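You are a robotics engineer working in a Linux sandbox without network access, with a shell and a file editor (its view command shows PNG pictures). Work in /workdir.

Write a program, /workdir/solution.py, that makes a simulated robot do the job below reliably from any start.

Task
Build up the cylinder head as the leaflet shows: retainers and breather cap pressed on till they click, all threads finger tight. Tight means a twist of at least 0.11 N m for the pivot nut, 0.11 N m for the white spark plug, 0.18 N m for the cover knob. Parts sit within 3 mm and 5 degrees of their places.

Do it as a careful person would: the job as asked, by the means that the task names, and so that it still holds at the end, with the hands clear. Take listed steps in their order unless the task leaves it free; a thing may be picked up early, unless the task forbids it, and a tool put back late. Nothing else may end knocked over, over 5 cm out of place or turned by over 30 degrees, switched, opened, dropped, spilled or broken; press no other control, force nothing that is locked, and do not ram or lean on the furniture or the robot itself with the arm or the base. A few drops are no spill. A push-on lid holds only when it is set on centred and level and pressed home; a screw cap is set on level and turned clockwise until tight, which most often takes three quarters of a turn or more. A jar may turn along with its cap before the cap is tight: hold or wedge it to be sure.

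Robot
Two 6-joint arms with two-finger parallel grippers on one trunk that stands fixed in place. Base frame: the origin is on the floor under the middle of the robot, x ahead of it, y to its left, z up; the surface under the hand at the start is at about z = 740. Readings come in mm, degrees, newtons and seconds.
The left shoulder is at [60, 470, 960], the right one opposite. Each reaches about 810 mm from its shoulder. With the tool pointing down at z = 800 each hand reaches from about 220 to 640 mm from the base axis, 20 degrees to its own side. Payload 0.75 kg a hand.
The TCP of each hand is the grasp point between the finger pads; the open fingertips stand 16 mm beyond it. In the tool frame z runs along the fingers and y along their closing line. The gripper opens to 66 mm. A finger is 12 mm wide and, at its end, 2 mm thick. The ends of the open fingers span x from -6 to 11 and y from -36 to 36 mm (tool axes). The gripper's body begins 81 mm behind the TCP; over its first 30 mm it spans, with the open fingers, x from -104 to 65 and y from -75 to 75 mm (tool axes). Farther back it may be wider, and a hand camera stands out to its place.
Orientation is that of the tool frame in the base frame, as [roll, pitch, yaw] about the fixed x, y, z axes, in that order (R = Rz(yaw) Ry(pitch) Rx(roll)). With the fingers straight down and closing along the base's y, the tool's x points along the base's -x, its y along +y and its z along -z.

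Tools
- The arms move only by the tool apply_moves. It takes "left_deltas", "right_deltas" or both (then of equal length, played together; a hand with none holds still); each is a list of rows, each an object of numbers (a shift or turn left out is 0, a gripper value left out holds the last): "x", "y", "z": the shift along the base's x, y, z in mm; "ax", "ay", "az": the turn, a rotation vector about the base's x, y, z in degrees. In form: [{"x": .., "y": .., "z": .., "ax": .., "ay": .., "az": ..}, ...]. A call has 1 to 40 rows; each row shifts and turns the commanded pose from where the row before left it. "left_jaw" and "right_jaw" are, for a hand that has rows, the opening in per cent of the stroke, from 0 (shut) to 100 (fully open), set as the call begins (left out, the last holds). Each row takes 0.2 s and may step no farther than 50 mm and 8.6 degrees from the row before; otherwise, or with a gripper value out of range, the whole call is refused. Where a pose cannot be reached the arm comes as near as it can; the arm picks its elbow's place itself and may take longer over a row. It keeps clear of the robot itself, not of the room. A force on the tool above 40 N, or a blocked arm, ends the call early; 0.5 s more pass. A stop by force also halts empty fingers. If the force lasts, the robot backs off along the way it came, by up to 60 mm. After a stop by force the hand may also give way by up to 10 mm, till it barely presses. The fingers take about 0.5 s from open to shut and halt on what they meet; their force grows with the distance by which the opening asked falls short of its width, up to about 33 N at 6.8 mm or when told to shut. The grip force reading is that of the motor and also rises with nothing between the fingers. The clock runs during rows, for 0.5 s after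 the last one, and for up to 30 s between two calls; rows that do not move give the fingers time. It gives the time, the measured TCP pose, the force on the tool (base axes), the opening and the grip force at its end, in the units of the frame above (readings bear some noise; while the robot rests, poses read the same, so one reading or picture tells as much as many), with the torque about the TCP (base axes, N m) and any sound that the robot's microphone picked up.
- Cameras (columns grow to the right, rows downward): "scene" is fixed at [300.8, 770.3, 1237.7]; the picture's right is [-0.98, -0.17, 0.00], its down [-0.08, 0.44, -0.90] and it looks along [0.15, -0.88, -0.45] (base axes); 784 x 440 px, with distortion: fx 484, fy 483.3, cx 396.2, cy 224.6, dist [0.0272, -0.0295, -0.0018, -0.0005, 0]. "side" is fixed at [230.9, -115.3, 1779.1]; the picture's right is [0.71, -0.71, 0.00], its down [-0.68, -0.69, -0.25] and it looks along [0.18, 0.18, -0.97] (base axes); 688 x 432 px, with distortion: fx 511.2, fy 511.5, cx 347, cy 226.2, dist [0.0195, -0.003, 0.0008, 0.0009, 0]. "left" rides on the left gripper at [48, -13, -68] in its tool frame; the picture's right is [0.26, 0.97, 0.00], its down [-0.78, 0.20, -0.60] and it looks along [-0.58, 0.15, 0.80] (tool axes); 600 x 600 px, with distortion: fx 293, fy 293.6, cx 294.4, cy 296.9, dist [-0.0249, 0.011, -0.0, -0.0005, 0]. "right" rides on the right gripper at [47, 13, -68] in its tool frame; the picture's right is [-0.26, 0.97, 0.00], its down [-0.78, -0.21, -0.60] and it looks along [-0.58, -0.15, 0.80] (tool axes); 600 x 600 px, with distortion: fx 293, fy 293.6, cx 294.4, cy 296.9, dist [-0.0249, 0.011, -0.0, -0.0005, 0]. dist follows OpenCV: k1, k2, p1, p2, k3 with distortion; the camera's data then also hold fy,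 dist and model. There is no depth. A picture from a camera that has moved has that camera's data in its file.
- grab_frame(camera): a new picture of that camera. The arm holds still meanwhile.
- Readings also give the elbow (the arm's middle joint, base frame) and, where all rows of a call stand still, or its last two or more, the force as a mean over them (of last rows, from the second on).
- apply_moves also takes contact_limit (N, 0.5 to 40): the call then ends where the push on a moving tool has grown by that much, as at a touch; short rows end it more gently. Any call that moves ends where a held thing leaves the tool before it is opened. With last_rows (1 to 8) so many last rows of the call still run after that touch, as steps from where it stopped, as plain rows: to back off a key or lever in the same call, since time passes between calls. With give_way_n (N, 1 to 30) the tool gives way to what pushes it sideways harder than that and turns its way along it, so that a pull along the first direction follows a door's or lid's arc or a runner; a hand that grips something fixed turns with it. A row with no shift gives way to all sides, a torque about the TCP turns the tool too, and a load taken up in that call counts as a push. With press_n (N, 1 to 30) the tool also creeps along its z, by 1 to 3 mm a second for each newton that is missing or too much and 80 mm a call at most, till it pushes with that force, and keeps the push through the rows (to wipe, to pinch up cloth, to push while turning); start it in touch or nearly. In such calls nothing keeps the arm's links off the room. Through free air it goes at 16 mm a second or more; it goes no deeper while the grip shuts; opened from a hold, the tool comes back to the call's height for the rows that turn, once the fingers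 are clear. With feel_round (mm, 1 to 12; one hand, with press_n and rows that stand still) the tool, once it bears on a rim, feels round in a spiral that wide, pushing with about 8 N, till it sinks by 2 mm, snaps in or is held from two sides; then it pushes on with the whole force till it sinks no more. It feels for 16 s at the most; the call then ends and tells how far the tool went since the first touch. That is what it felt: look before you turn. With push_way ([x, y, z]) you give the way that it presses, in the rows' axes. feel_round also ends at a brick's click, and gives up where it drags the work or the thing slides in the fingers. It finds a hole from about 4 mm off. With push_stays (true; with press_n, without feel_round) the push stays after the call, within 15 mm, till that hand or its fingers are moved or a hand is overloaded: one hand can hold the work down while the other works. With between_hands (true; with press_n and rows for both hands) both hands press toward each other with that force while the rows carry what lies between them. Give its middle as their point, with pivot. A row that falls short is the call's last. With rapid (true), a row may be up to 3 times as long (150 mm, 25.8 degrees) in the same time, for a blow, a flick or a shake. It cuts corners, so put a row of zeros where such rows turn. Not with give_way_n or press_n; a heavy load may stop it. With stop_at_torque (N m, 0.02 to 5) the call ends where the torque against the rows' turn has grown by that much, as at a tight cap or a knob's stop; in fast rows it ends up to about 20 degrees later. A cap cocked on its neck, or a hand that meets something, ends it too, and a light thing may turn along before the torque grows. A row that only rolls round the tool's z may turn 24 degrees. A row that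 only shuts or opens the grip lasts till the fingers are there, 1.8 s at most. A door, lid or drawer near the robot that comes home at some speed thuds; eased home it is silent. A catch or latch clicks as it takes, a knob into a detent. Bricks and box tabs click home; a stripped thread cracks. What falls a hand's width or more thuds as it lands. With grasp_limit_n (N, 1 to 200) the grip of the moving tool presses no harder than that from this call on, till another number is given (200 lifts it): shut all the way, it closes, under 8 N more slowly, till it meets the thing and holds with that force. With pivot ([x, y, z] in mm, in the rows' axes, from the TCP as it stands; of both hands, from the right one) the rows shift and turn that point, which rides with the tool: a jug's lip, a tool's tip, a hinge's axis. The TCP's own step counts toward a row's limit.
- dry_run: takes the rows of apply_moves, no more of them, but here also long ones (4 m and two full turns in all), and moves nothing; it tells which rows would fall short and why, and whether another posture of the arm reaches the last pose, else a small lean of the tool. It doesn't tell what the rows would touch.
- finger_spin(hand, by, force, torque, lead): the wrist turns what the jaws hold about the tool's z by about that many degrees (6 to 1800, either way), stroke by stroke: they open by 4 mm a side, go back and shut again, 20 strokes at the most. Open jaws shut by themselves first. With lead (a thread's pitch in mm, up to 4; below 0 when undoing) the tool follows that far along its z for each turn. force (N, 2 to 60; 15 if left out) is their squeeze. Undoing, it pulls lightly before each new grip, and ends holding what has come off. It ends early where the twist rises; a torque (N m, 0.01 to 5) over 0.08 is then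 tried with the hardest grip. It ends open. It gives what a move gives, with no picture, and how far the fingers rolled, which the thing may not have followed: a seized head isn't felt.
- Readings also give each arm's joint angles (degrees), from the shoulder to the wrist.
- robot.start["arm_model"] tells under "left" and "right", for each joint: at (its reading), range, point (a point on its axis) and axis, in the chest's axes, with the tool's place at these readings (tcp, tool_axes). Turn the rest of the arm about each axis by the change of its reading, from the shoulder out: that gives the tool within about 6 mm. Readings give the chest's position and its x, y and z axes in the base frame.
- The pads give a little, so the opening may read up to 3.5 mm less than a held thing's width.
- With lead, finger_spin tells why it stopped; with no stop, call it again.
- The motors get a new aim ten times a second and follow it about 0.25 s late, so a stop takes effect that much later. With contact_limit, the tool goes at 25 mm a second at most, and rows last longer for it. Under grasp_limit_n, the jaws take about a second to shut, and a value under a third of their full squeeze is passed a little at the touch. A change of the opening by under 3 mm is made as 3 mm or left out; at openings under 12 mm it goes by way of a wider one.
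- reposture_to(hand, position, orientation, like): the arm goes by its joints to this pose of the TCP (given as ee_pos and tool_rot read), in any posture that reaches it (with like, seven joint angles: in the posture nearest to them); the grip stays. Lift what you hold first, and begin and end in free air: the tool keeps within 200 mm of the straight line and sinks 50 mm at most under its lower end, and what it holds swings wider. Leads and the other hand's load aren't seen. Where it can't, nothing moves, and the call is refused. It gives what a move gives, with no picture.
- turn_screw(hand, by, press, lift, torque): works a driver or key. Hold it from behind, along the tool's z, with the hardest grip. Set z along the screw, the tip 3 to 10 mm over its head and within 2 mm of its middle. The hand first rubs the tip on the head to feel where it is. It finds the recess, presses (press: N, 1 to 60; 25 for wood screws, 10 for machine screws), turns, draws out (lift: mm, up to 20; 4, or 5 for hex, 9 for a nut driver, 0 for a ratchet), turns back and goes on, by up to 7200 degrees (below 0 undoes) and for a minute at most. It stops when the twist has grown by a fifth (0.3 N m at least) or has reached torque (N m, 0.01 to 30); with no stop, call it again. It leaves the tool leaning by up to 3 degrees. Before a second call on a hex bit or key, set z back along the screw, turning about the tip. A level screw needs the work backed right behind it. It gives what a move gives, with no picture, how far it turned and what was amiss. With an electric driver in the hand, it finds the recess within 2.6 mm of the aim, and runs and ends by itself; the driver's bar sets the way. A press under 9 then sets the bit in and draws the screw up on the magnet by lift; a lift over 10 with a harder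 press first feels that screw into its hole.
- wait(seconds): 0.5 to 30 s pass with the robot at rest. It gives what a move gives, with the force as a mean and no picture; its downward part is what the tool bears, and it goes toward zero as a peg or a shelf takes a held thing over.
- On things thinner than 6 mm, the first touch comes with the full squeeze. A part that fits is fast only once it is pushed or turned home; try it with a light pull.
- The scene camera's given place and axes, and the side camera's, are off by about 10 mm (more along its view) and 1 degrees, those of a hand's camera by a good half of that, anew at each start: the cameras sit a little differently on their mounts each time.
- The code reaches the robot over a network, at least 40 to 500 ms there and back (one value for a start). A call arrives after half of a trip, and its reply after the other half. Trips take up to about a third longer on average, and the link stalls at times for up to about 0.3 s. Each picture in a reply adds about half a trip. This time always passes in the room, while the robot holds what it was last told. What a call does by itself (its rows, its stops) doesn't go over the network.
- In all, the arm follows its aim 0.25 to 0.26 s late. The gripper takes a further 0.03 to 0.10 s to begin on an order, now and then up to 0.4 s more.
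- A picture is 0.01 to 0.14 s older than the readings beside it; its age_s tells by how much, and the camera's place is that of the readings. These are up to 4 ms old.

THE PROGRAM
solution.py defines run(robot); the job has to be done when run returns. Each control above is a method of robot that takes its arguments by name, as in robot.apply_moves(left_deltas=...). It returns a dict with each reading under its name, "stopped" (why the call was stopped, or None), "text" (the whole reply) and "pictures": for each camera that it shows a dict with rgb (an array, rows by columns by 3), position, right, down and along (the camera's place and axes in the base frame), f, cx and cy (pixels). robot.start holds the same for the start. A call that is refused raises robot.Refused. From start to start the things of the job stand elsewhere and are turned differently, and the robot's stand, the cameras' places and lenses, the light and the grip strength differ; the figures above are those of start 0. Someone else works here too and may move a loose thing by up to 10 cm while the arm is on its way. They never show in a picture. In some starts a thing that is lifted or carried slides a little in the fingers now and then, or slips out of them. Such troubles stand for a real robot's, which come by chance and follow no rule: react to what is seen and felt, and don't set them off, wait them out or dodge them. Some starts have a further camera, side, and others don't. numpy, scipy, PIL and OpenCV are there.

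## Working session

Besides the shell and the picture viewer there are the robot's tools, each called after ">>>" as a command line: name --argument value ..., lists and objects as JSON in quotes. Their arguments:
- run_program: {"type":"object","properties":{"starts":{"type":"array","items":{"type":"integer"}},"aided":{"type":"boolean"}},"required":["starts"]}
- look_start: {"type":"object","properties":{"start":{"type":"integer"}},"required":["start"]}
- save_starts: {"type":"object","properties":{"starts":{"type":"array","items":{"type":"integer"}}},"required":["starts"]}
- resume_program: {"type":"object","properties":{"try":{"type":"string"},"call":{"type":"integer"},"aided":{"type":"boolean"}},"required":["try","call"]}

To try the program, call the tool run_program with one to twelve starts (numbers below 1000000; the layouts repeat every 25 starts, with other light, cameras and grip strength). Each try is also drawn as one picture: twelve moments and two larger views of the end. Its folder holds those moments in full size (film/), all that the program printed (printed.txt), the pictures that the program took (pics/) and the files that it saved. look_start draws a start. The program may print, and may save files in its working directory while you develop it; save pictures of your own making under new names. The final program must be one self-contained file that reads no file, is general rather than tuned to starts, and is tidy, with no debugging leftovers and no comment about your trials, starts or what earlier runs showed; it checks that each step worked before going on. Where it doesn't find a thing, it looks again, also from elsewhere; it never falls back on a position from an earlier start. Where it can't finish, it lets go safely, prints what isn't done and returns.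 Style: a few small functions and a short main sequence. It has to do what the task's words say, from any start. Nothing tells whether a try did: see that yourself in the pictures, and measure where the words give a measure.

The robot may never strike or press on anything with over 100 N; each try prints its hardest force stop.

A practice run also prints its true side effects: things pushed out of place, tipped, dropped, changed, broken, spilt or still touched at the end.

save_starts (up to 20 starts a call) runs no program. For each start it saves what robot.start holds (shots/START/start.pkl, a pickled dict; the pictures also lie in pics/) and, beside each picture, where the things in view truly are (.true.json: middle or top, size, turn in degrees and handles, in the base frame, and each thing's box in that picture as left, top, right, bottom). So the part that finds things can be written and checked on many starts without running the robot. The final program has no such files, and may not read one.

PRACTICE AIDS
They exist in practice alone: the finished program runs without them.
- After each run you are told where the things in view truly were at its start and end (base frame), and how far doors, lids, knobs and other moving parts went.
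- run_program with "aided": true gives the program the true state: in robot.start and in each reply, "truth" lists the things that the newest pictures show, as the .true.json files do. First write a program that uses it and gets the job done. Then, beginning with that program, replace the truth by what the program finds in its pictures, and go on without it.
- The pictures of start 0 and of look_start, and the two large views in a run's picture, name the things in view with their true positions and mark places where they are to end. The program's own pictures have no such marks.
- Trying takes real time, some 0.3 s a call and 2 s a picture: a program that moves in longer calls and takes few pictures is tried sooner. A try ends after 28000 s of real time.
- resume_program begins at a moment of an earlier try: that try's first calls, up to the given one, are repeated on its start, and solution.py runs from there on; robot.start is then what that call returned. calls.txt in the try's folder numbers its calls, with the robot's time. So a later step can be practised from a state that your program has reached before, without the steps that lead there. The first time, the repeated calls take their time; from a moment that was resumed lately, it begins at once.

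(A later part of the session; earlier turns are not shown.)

```bash
cd /workdir; ls; wc -l src/*.py dev/*.py tools/*
```

```text
dev
pics
runs
shots
solution.py
src
start0
tools
v
   235 src/arm.py
   352 src/find.py
   181 src/geom.py
   357 src/job.py
   107 src/kin.py
   130 src/parts.py
   197 src/plan.py
   140 src/sight.py
    88 src/world.py
    92 dev/base.py
     3 dev/config.py
   119 dev/edge.py
    95 dev/harness.py
   123 dev/phys.py
    12 dev/rec.py
    25 tools/armfit.py
    14 tools/armfit2.py
    21 tools/board.py
    23 tools/cq.py
    16 tools/dq.py
    20 tools/f1.py
    19 tools/f2.py
    19 tools/f3.py
    42 tools/f4.py
    14 tools/f5.py
    15 tools/f6.py
    16 tools/f7.py
     1 tools/fall.sh
     5 tools/fing.py
    23 tools/fing0.py
     9 tools/fing2.py
    45 tools/fingfit.py
    19 tools/g1.py
    48 tools/headfit.py
    13 tools/headfit2.py
    10 tools/hyst.py
    12 tools/hyst2.py
    14 tools/hyst3.py
    14 tools/hyst4.py
    55 tools/ikfit.py
    12 tools/ikfit2.py
     9 tools/lay.py
    27 tools/leaf.py
    24 tools/matfit.py
    16 tools/mont.py
    33 tools/over.py
    37 tools/p1.py
    15 tools/p2.py
    21 tools/p3.py
     1 tools/pall.sh
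     9 tools/plot.py
    29 tools/rect.py
    26 tools/replay.py
    13 tools/servo.py
    18 tools/sfm.py
    12 tools/steps.py
    28 tools/surv.py
    21 tools/t1.py
    12 tools/tint.py
    35 tools/track.py
    24 tools/trackall.py
    24 tools/tri.py
  3189 total
```

```bash
cd /workdir; cat src/geom.py src/sight.py src/world.py src/kin.py
```

```text
import itertools
from collections import Counter, namedtuple
from contextlib import suppress
from dataclasses import dataclass
from functools import cache, cached_property

import cv2
import numpy as np
from numpy.linalg import inv, norm
from scipy.optimize import LinearConstraint, milp
from scipy.spatial import ConvexHull
from scipy.spatial.transform import Rotation

# ---------------------------------------------------------------- geometry

X, Y, Z = np.eye(3)


def unit(v):
    return np.asarray(v, float) / (norm(v, axis=-1, keepdims=True) + 1e-12)


def turn(degrees):
    """Rotation matrix of a rotation vector."""
    return cv2.Rodrigues(np.radians(np.asarray(degrees, float)))[0]


def turn_vector(rotation):
    return np.degrees(cv2.Rodrigues(np.ascontiguousarray(rotation[:3, :3]))[0].ravel())


def angle(a, b):
    return np.degrees(np.arccos(np.clip(unit(a) @ unit(b), -1, 1)))


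def bearing(v):
    return np.degrees(np.arctan2(v[1], v[0]))


def pose(place=(0, 0, 0), rotation=np.eye(3)):
    frame = np.eye(4)
    frame[:3, :3], frame[:3, 3] = rotation, place
    return frame


def nudge(x):
    return pose(x[:3], turn(x[3:6]))


def apply(frame, points):
    return np.asarray(points, float) @ frame[:3, :3].T + frame[:3, 3]


def apply_each(frames, points):
    return points @ frames[:, :3, :3].transpose(0, 2, 1) + frames[:, None, :3, 3]


def lifted(frame, height, way=Z):
    return pose(height * way) @ frame


def about(point, degrees):
    """The motion that turns round a point."""
    return pose(point, turn(degrees)) @ pose(-np.asarray(point, float))


def ring(radius, z, centre=(0, 0), sides=24):
    t = np.arange(sides) * 2 * np.pi / sides
    return np.c_[centre[0] + radius * np.cos(t), centre[1] + radius * np.sin(t), np.full(sides, z)]


def plate(size, radius, z, centre=(0, 0)):
    """Corners of a rectangle with rounded corners."""
    steps = np.linspace(0, 90, 5 if radius else 1)
    t = np.radians(np.concatenate([steps + 90 * k for k in range(4)]))
    corners = np.repeat([(1, 1), (-1, 1), (-1, -1), (1, -1)], len(steps), 0)
    xy = centre + corners * (np.array(size) / 2 - radius) + radius * np.c_[np.cos(t), np.sin(t)]
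    return np.c_[xy, np.full(len(t), z)]


def prism(outline, top):
    return np.vstack([outline, outline * (1, 1, 0) + top * Z])


def post(radius, bottom, top, centre=(0, 0), sides=24):
    return prism(ring(radius, bottom, centre, sides), top)


def faces(corners):
    """Bounding planes of the convex hull."""
    return np.unique(ConvexHull(corners).equations.round(5), axis=0)


def depth_outside(solids, points):
    """How far each point is, at the least, from the nearest solid; negative inside."""
    return np.min([(points @ s[:, :3].T + s[:, 3]).max(-1) for s in solids], 0)


def entry(solid, eye, rays):
    """After how many of its lengths each ray enters the solid."""
    rate = rays @ solid[:, :3].T
    t = -(solid[:, :3] @ eye + solid[:, 3]) / np.where(rate == 0, 1e-9, rate)
    enter, leave = np.where(rate < 0, t, 0).max(1), np.where(rate >= 0, t, np.inf).min(1)
    return np.where(enter < leave, enter, np.inf)


def behind(solid, eye, points):
    """Which points the solid hides from the eye."""
    return entry(solid, eye, points - eye) < 1.0002


def moved(solids, frame):
    back = inv(frame)
    return [solid @ back for solid in solids]


def scatter(triangles, area):
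    """About one point for each `area` of the triangles, with the number of its triangle."""
    total = np.cumsum(norm(np.cross(*(triangles[:, 1:] - triangles[:, :1]).transpose(1, 0, 2)), axis=1) / 2)
    for n, i in enumerate(np.searchsorted(total, np.arange(area / 2, total[-1], area))):
        a, b = sorted((n * 0.7549 % 1, n * 0.5698 % 1))
        yield i, (a, b - a, 1 - b) @ triangles[i]


class Shape:
    """Convex solids with rims and printed lines on them, sampled along their edges."""

    SMOOTH, SHARP, PRINTED = range(3)

    def __init__(self, solids, rims=(), prints=(), lines=(), step=2.0):
        self.bodies, self.solids = solids, [faces(corners) for corners in solids]
        self.corners = np.vstack([*solids, *lines])
        self.step, rows, skin = step, [], []
        for owner, corners in enumerate(solids):
            hull = ConvexHull(corners)
            skin += [np.r_[p, hull.equations[i, :3], owner] for i, p in scatter(corners[hull.simplices], 2 * step ** 2)]
            for i, k in itertools.product(range(len(hull.simplices)), range(3)):
                j = hull.neighbors[i, k]
                n1, n2 = hull.equations[[i, j], :3]
                if i < j and n1 @ n2 < 0.9999:
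                    ends = corners[np.delete(hull.simplices[i], k)]
                    rows += self._sample(*ends, n1, n2, n1 @ n2 < 0.8, owner)
        for kind, loops in ((self.SHARP, rims), (self.PRINTED, prints)):
            for loop in loops:
                up = unit(np.cross(loop[1] - loop[0], loop[2] - loop[1]))
                for a, b in zip(loop, np.roll(loop, -1, 0)):
                    rows += self._sample(a + 0.1 * up, b + 0.1 * up, up, up, kind, -1)
        for a, b in lines:
            rows += self._sample(a, b, Z, -Z, self.SHARP, -1)
        self.rows, self.skin = (self._bare(np.array(found)) for found in (rows, skin))

    def _sample(self, a, b, n1, n2, kind, owner):
        count = max(1, round(norm(b - a) / self.step))
        return [np.r_[a + (b - a) * (k + 0.5) / count, unit(b - a), n1, n2, kind, norm(b - a) / count, owner] for k in range(count)]

    def _bare(self, rows):
        """Leave out what lies within or against another of the solids."""
        for owner, solid in enumerate(self.solids):
            rows = rows[(rows[:, -1] == owner) | (depth_outside([solid], rows[:, :3]) > 0.01)] if len(rows) else rows
        return rows

    def _unhidden(self, rows, eye):
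        for owner, solid in enumerate(self.solids):
            rows = rows[(rows[:, -1] == owner) | ~behind(solid, eye, rows[:, :3])]
        return rows

    def edges(self, eye):
        """Points, directions and kinds of the edges that show from the eye."""
        rows = self.rows
        f1, f2 = (((eye - rows[:, :3]) * rows[:, k:k + 3]).sum(1) > 0 for k in (6, 9))
        rows = self._unhidden(rows[(f1 != f2) | (f1 & (rows[:, 12] != self.SMOOTH))], eye)
        return rows[:, :3], rows[:, 3:6], rows[:, 12] == self.PRINTED

    def surface(self, eye):
        """Points of the surface that shows from the eye, the area that each shows, and its solid."""
        rows = self._unhidden(self.skin[((eye - self.skin[:, :3]) * self.skin[:, 3:6]).sum(1) > 0], eye)
        return rows[:, :3], 2 * self.step ** 2 * (unit(eye - rows[:, :3]) * rows[:, 3:6]).sum(1), rows[:, 6].astype(int)


HOOK = [lambda *a: None]  # dev
note = lambda *a: HOOK[0](*a)  # dev
from geom import *

# ---------------------------------------------------------------- pictures

BINS = 8


class Picture:
    """A camera frame. `blind` holds the solids that block its view, in its own frame, and `fingers` those of its hand."""

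    def __init__(self, data):
        self.rgb = np.ascontiguousarray(data["rgb"])
        self.focal = np.array([data["f"], data.get("fy", data["f"])])
        self.centre = np.array([data["cx"], data["cy"]])
        self.dist = np.array(data.get("dist", np.zeros(5)), float)
        u, _, v = np.linalg.svd(np.c_[data["right"], data["down"], data["along"]])
        self.pose = pose(data["position"], u @ v)
        self.blind, self.fingers = [], []

    def pixels(self, points):
        """Pixels of points given in the camera's frame."""
        xy = np.clip(points[..., :2] / np.maximum(points[..., 2:], 1), -1.8, 1.8)
        x, y = xy[..., :1], xy[..., 1:]
        k1, k2, p1, p2, k3 = self.dist
        r = x * x + y * y
        skew = np.concatenate([2 * p1 * x * y + p2 * (r + 2 * x * x), p1 * (r + 2 * y * y) + 2 * p2 * x * y], -1)
        return (xy * (1 + r * (k1 + r * (k2 + r * k3))) + skew) * self.focal + self.centre

    def shows(self, points):
        uv = self.pixels(points)
        seen = (points[:, 2] > 15) & (uv > 4).all(1) & (uv < np.array(self.rgb.shape[1::-1]) - 5).all(1)
        for solid in self.blind:
            seen[seen] = ~behind(solid, np.zeros(3), points[seen])
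        return seen

    def outline(self, shape, frame):
        """The visible edges of a shape that stands at `frame` before the camera."""
        points, ways, printed = shape.edges(inv(frame)[:3, 3])
        seen = self.shows(apply(frame, points))
        points, ways = points[seen], ways[seen]
        uv = self.pixels(apply(frame, points))
        along = unit(self.pixels(apply(frame, points + 0.1 * ways)) - uv)
        return points, uv, along, printed[seen]

    @cached_property
    def tone(self):
        return 16 * np.sqrt(cv2.GaussianBlur(self.rgb.astype(np.float32), (0, 0), 0.8) + 4)

    @cached_property
    def chamfer(self):
        """For each direction, the distance from every pixel to the nearest edge that runs that way."""
        smooth = cv2.GaussianBlur(self.tone, (0, 0), 0.7)
        dx, dy = (cv2.Sobel(smooth, cv2.CV_16S, *d) for d in ((1, 0), (0, 1)))
        size = np.hypot(dx, dy)
        low = max(14.0, 3 * float(np.median(size.max(2))))
        edge = cv2.Canny(dx, dy, low, 1.5 * low, L2gradient=True) > 0
        slope = np.take_along_axis(np.arctan2(dx, -dy), size.argmax(2)[..., None], 2)[..., 0] * BINS / np.pi
        off = [np.abs((slope - k + BINS / 2) % BINS - BINS / 2) for k in range(BINS)]
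        return np.array([cv2.distanceTransform(np.uint8(~edge | (o > 0.9)), cv2.DIST_L2, 3).clip(0, 999) for o in off], np.float16)

    def misfit(self, uv, along):
        """Distance from each pixel to an edge of the given direction."""
        way = np.rint(np.arctan2(along[:, 1], along[:, 0]) * BINS / np.pi).astype(int) % BINS
        u, v = (np.clip(np.rint(uv[..., k]).astype(int), 0, self.rgb.shape[1 - k] - 1) for k in (0, 1))
        return np.float32(self.chamfer[way, v, u])

    def crossings(self, uv, along, printed, window):
        """Offsets and strengths of the four clearest edges on a line across each point."""
        s = np.arange(-window - 3, window + 3.1, 0.5)
        line = uv[:, None] + s[:, None] * (along @ [[0, -1], [1, 0]])[:, None]
        tone = sum(sample(self.tone, line + k * along[:, None]) for k in (-1, 0, 1)) / 3
        step = norm(tone[:, 8:-4] - tone[:, 4:-8], axis=2) / 3.4
        white = cv2.GaussianBlur(tone[..., 0] + tone[..., 2], (7, 1), 1.2)
        left, mid, right = white[:, :-12], white[:, 6:-6], white[:, 12:]
        ridge = np.where(mid - np.maximum(left, right) > 4, (2 * mid - left - right) / 8, 0)
        r = np.where(printed[:, None], ridge, step)
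        peaks = np.where((r[:, 1:-1] > r[:, :-2]) & (r[:, 1:-1] >= r[:, 2:]) & (r[:, 1:-1] > 2), r[:, 1:-1], 0)
        i = np.argsort(-peaks, 1)[:, :4]
        a, b, c = (np.take_along_axis(r, i + k, 1) for k in range(3))
        shift = np.clip((a - c) / (2 * np.minimum(a - 2 * b + c, -1e-6)), -0.5, 0.5)
        return s[i + 7] + shift / 2, np.minimum(np.take_along_axis(peaks, i, 1) / 12, 1)


def sample(image, uv):
    return cv2.remap(image, np.float32(uv), None, cv2.INTER_LINEAR, borderMode=cv2.BORDER_REPLICATE)


def linearise(views, place, x):
    """For each view the visible edge points, and how they move in the picture with x."""
    frames = [place(x + 1e-3 * e) for e in np.eye(len(x))]
    for k, ((picture, shape), frame) in enumerate(zip(views, place(x))):
        points, uv, along, printed = picture.outline(shape, frame)
        if len(points):
            rate = np.stack([picture.pixels(apply(f[k], points)) - uv for f in frames], -1) / 1e-3
            yield picture, uv, along, printed, rate


def search(views, place, x, scales, seed=0):
    """Annealed random search for the x that lays the shapes' edges on the pictures' edges."""
    rng, cloud = np.random.default_rng(seed), None
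    found = list(linearise(views, place, x))
    for scale in scales:
        if cloud is None:
            cloud = rng.normal(size=(6000, len(x)))
        else:
            cloud = cloud[rng.integers(len(cloud), size=(3, 2000))]
            cloud = cloud[0] + (cloud[1] - cloud[2]) * rng.uniform(0, 0.7, (2000, 1)) ** 2
        cost = (cloud ** 2).sum(1) / 400
        for picture, uv, along, _, rate in found:
            few = slice(None, None, 1 + len(uv) // 250)
            guess = uv[few] + np.einsum("pij,nj->npi", rate[few], cloud - x)
            cost += np.minimum(picture.misfit(guess, along[few]) / scale, 1).mean(1) / len(found)
        cloud = cloud[np.argsort(cost)[:120]]
    return cloud[0]


def fit(views, place, x, windows):
    """Fit x, which is standard normal beforehand, so that each (picture, shape) agrees at place(x).

    Returns x, its information matrix and the share of the edges that were found.
    """
    information, share = np.eye(len(x)), 0
    for window in windows:
        sigma, rows = max(0.7, 0.3 * window), []
        for picture, uv, along, printed, rate in linearise(views, place, x):
            across = np.einsum("pi,pij->pj", along @ [[0, -1], [1, 0]], rate)
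            rows.append((across, *picture.crossings(uv, along, printed, window)))
        if not rows:
            break
        rate, offset, strength = (np.vstack(column) for column in zip(*rows))
        step = np.zeros(len(x))
        for _ in range(8):
            error = offset - (rate @ step)[:, None]
            weight = strength * np.exp(-0.5 * (error / sigma) ** 2)
            weight /= weight.sum(1, keepdims=True) + 0.1
            gain = rate.T / (2 * sigma) ** 2
            information = gain * weight.sum(1) @ rate + np.eye(len(x))
            step += np.linalg.solve(information, gain @ (weight * error).sum(1) - x - step)
        x, share = x + step, (weight.sum(1) > 0.4).mean()
    return x, information, share
from sight import *

# ---------------------------------------------------------------- the work
# Work frame: the origin is on the board under the middle of the head, x points to the leaflet.

BOARD_SIZE, BOARD_MIDDLE, BOARD_THICK = (309, 721), (-30.1, 0), 10
TABLE_HEIGHT = 740
SIDES = (20, -20)


BLOCKS = [(BOARD_SIZE, BOARD_MIDDLE, 0, 0), ((32.6, 82.6), (80.3, 175.5), 4, 29.5),
          ((39.7, 90.9), (82.5, -176.3), 4, 21), ((34.4, 34.4), (18.2, -165.6), 4, 11.3),
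          ((159.5, 163.5), (0, 0), 5, 11), ((8, 120), (-52.5, -165), 0, 8), ((8, 120), (-97.5, -165), 0, 8)]
ENGINE = prism(plate((141.6, 100.4), 18.5, 11), 90)
TUB = prism(plate((320, 250), 0, -BOARD_THICK, (250, -560)), 85)
TABLE = prism(plate((3000, 3000), 0, -500), -BOARD_THICK)

BLUE, YELLOW, CORK, RED, BLACK, WHITE, STEEL = range(7)


def fixtures():
    """The board with its print, the holders and the bare head."""
    solids = [prism(plate(size, radius, 0 if top else -BOARD_THICK, middle), top) for size, middle, radius, top in BLOCKS]
    solids += [ENGINE, prism(plate((98, 94), 18.5, 90, (18, 0)), 98), post(7.4, 98, 118, (18, 0))]
    for y in SIDES:
        solids += [post(5.5, 98, 128, (18, y)), post(3.8, 128, 147, (18, y)), post(2.6, 104, 127, (-4, y))]
    rims = [ring(11.6, 98, (-54.2, 0)), ring(7.9, 98, (-54.2, 0)), plate((77.2, 71.5), 7.4, 104, (18, 0)),
            ring(7.2, 21, (82.5, -150.6)), ring(3.1, 21, (82.5, -205.8)), ring(4.7, 11.3, (18.2, -165.6))]
    prints = [ring(13.9, 0, (x, y)) for x in (-125, -65) for y in (150, 200)]
    prints += [ring(11.8, 0, (x, 270.1)) for x in (-124.7, -65)]
    prints += [plate((66.8, 25.3), 5, 0, (3.5, y)) for y in (150, 200)]
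    prints += [plate((167.2, 172.2), 5, 0), plate((107.2, 104.2), 5, 0, (-15.2, -285.7))]
    return Shape(solids, rims, prints, step=4)


def floor_height(xy):
    """The height of what a thing would rest on there."""
    height = np.full(xy.shape[:-1], -float(BOARD_THICK))
    for size, middle, _, top in BLOCKS:
        height[(np.abs(xy[..., 0] - middle[0]) < size[0] / 2) & (np.abs(xy[..., 1] - middle[1]) < size[1] / 2)] = top
    return height


class Relief:
    """A height map of convex bodies on the table, also widened by several margins."""

    CELL, SIZE, MARGINS = 1.5, np.array([640, 1000]), np.float32([-1.5, 0, 1.5, 3, 4.5, 7.5, 12, 24])

    def __init__(self, bodies):
        top, sky = np.full(self.SIZE, -BOARD_THICK, np.float32), 1e6 * Z
        for corners in bodies:
            window = tuple(slice(low, high + 1) for low, high in zip(self.cells(corners.min(0)), self.cells(corners.max(0))))
            xy = (np.mgrid[window].reshape(2, -1).T - self.SIZE / 2) * self.CELL
            height = sky[2] * (1 - entry(faces(corners), sky, np.c_[xy, np.zeros(len(xy))] - sky))
            top[window] = np.maximum(top[window], height.reshape(top[window].shape))
        layers = [cv2.erode(top, None), top]
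        for k in range(round(self.MARGINS[-1] / self.CELL)):
            layers.append(cv2.dilate(layers[-1], cv2.getStructuringElement((cv2.MORPH_RECT, cv2.MORPH_CROSS)[k % 2], (3, 3))))
        self.tops = np.array([layers[round(margin / self.CELL) + 1].ravel() for margin in self.MARGINS])

    def cells(self, points):
        return np.rint(points[..., :2] / self.CELL + self.SIZE / 2).astype(int).clip(0, self.SIZE - 1)

    def room(self, points):
        """How far, at the least, each set of points keeps from the bodies; negative where it cuts in."""
        cells = self.cells(points) @ (self.SIZE[1], 1)
        return np.max([np.minimum((points[..., 2] - top[cells]).min(-1), margin) for top, margin in zip(self.tops, self.MARGINS)], 0)


def find_board(pictures):
    """The rough pose of the work frame in the base frame, from the board's green."""
    grid = np.dstack([*np.mgrid[0:1000:8, -1000:1000:8], np.full((125, 250), TABLE_HEIGHT + BOARD_THICK)])
    green, seen = np.zeros((2, *grid.shape[:2]), np.float32)
    for picture in pictures:
        points = apply(inv(picture.pose), grid)
        r, g, b = sample(cv2.blur(np.float32(picture.rgb), (3, 3)), picture.pixels(points)).transpose(2, 0, 1) + 4
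        shown = picture.shows(points.reshape(-1, 3)).reshape(seen.shape)
        green += shown * (g > 1.27 * r) * (g > b) * (b > 0.7 * g)
        seen += shown * (g > 0.4 * np.percentile(picture.rgb, 90))
    vote, fits = green / np.maximum(np.maximum(seen, green), 1), []
    for yaw in np.arange(-30, 30.1, 1.5):
        cells = np.dstack(np.mgrid[-440:441:8, -440:441:8]) @ turn(yaw * Z)[:2, :2]
        inside = (np.abs(cells - BOARD_MIDDLE) < np.divide(BOARD_SIZE, 2)).all(2) & (np.abs(cells) > 80).any(2)
        score = cv2.filter2D(vote, -1, np.float32(inside), borderType=cv2.BORDER_CONSTANT)
        score = cv2.GaussianBlur(score, (0, 0), 2)
        fits.append((score.max(), yaw, grid.reshape(-1, 3)[score.argmax()]))
    score, yaw, place = max(fits, key=lambda found: found[0] * (1 - (found[1] / 100) ** 2))
    return pose(place, turn(yaw * Z)) if score > 300 else None
from world import *

# ---------------------------------------------------------------- the arms' build

UPPER, FORE, HAND, BEND = 305.86, 300.0, 199.7, 11.236
LIMITS = np.array([(-170, 170), (-100, 66), (16, 170), (-165, 165), (10, 121), (-170, 170)])
DOWN = np.diag([-1.0, 1, -1])
STROKE = 66.0
FINGER_TIP = np.array([(-1.32, -0.1, 14.7), (8.43, 0.04, 15), (8.28, 1.9, 15), (-1.3, 1.9, 14.7)])
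FINGER_ROOT = np.array([(-13.83, 3.4, -20), (15.03, 3.85, -20), (15.3, 17.28, -20), (-13.8, 17.3, -20)])


def forward(q):
    """The tool's pose, from the shoulder, at these joint angles."""
    waist = turn(q[0] * Z)
    fore = waist @ turn((q[1] + q[2]) * Y)
    tool = fore @ turn(q[3] * Z) @ turn(q[4] * Y) @ turn(q[5] * Z)
    return pose(UPPER * waist @ turn((q[1] + BEND) * Y) @ Z + FORE * fore @ Z + HAND * tool @ Z, tool)


def inverse(tool):
    """Joint angles for poses from the shoulder; beyond reach the elbow is dead straight, which is past its limit."""
    x, y, z = np.moveaxis(tool[..., :3, 3] - HAND * tool[..., :3, 2], -1, 0)
    elbow = np.arccos(np.clip((x * x + y * y + z * z - UPPER ** 2 - FORE ** 2) / (2 * UPPER * FORE), -1, 1))
    waist, upper = np.arctan2(y, x), np.arctan2(np.hypot(x, y), z) - np.arctan2(FORE * np.sin(elbow), UPPER + FORE * np.cos(elbow))
    m = Rotation.from_euler("yz", np.stack([upper + elbow, waist], -1)).inv().as_matrix() @ tool[..., :3, :3]
    wrist = np.arctan2(m[..., 1, 2], m[..., 0, 2]), np.arccos(m[..., 2, 2].clip(-1, 1)), np.arctan2(m[..., 2, 1], -m[..., 2, 0])
    return np.degrees(np.stack([waist, upper, elbow, *wrist], -1)) + (0, -BEND, BEND, 0, 0, 0)


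def allowed(q, margin=0):
    return ((LIMITS[:, 0] + margin < q) & (q < LIMITS[:, 1] - margin)).all(-1)


def fingers(gap, length=1.0, margin=0.0):
    """Corners of both fingers; `length` 1 reaches 35 mm back from the tips."""
    corners = np.vstack([FINGER_TIP, FINGER_TIP + length * (FINGER_ROOT - FINGER_TIP)])
    corners = corners + margin * np.array([(-1, -1, 1), (1, -1, 1), (1, 1, 1), (-1, 1, 1)] * 2)
    return [(corners + gap / 2 * Y) * (1, s, 1) for s in (1, -1)]


def finger_outline(gap):
    pairs = ((0, 4), (0, 1), (2, 6))
    return Shape([], lines=[finger[[a, b]] for finger in fingers(gap, 0.9) for a, b in pairs], step=1.0)


class Calibration:
    """Kalman filter of what one arm's readings leave out.

    State: the work's place and turn (4), the camera's seat (6), steady (6) and passing (6) joint errors.
    """

    PRIOR = np.r_[25, 25, 3, 3, 5, 5, 8, 0.7, 0.7, 0.7, 1.5, 1, 1, 3, 2.5, 4, np.zeros(6)]
    PLAY = np.array([0.1, 0.12, 0.12, 0.25, 0.25, 0.3])

    def __init__(self, work, mount):
        self.work, self.mount, self.q = work, mount, None
        self.state, self.spread = np.zeros(22), np.diag(self.PRIOR ** 2)

    def base(self, state=None):
        """The shoulder's pose in the work frame."""
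        s = self.state if state is None else state
        return inv(self.work @ pose(s[:3], turn(s[3] * Z)))

    def offset(self, state=None):
        s = self.state if state is None else state
        return s[10:16] + s[16:]

    def tool(self, q, state=None):
        return self.base(state) @ forward(q + self.offset(state))

    def seat(self, state=None):
        return self.mount @ nudge((self.state if state is None else state)[4:10])

    def travel(self, q):
        """The passing errors fade as the joints move."""
        way = 1e3 if self.q is None else np.abs(q - self.q) + 0.1 * np.abs(q - self.q).max()
        keep = np.r_[np.ones(16), np.exp(-(way + 0.3) / 12) * np.ones(6)]
        self.q, self.state = q, self.state * keep
        self.spread = keep[:, None] * self.spread * keep + np.diag((1 - keep ** 2) * np.r_[np.zeros(16), self.PLAY] ** 2)

    def loosen(self, mm):
        """The board may have shifted by about that much."""
        self.spread = self.spread + np.diag(np.r_[mm, mm, 0, mm / 4, np.zeros(18)] ** 2)

    def learn(self, picture, shape, frame_of, least=0.65):
        """Correct the state from a shape that stands at frame_of(state) before the camera; gives the share of it that was found."""
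        root = np.linalg.cholesky(self.spread + 1e-9 * np.eye(22))
        views, x = [(picture, shape)], np.zeros(22)

        def place(x):
            return [frame_of(self.state + root @ x)]

        found = list(linearise(views, place, x))
        if not found or len(found[0][1]) < 40:
            return None
        doubt = np.median(norm(found[0][4], axis=(1, 2)))
        for attempt in range(4 if doubt > 4 else 1):
            if doubt > 4:
                x = search(views, place, x, np.geomspace(doubt, 3, int(doubt ** 0.4) + 7), attempt)
            x, information, share = fit(views, place, x, (7, 4, 2, 2))
            if share > least:
                break
        self.debug = doubt, x @ x, len(found[0][1])  # dev
        if share > least:
            self.state, self.spread = self.state + root @ x, root @ inv(information) @ root.T
        return share
```

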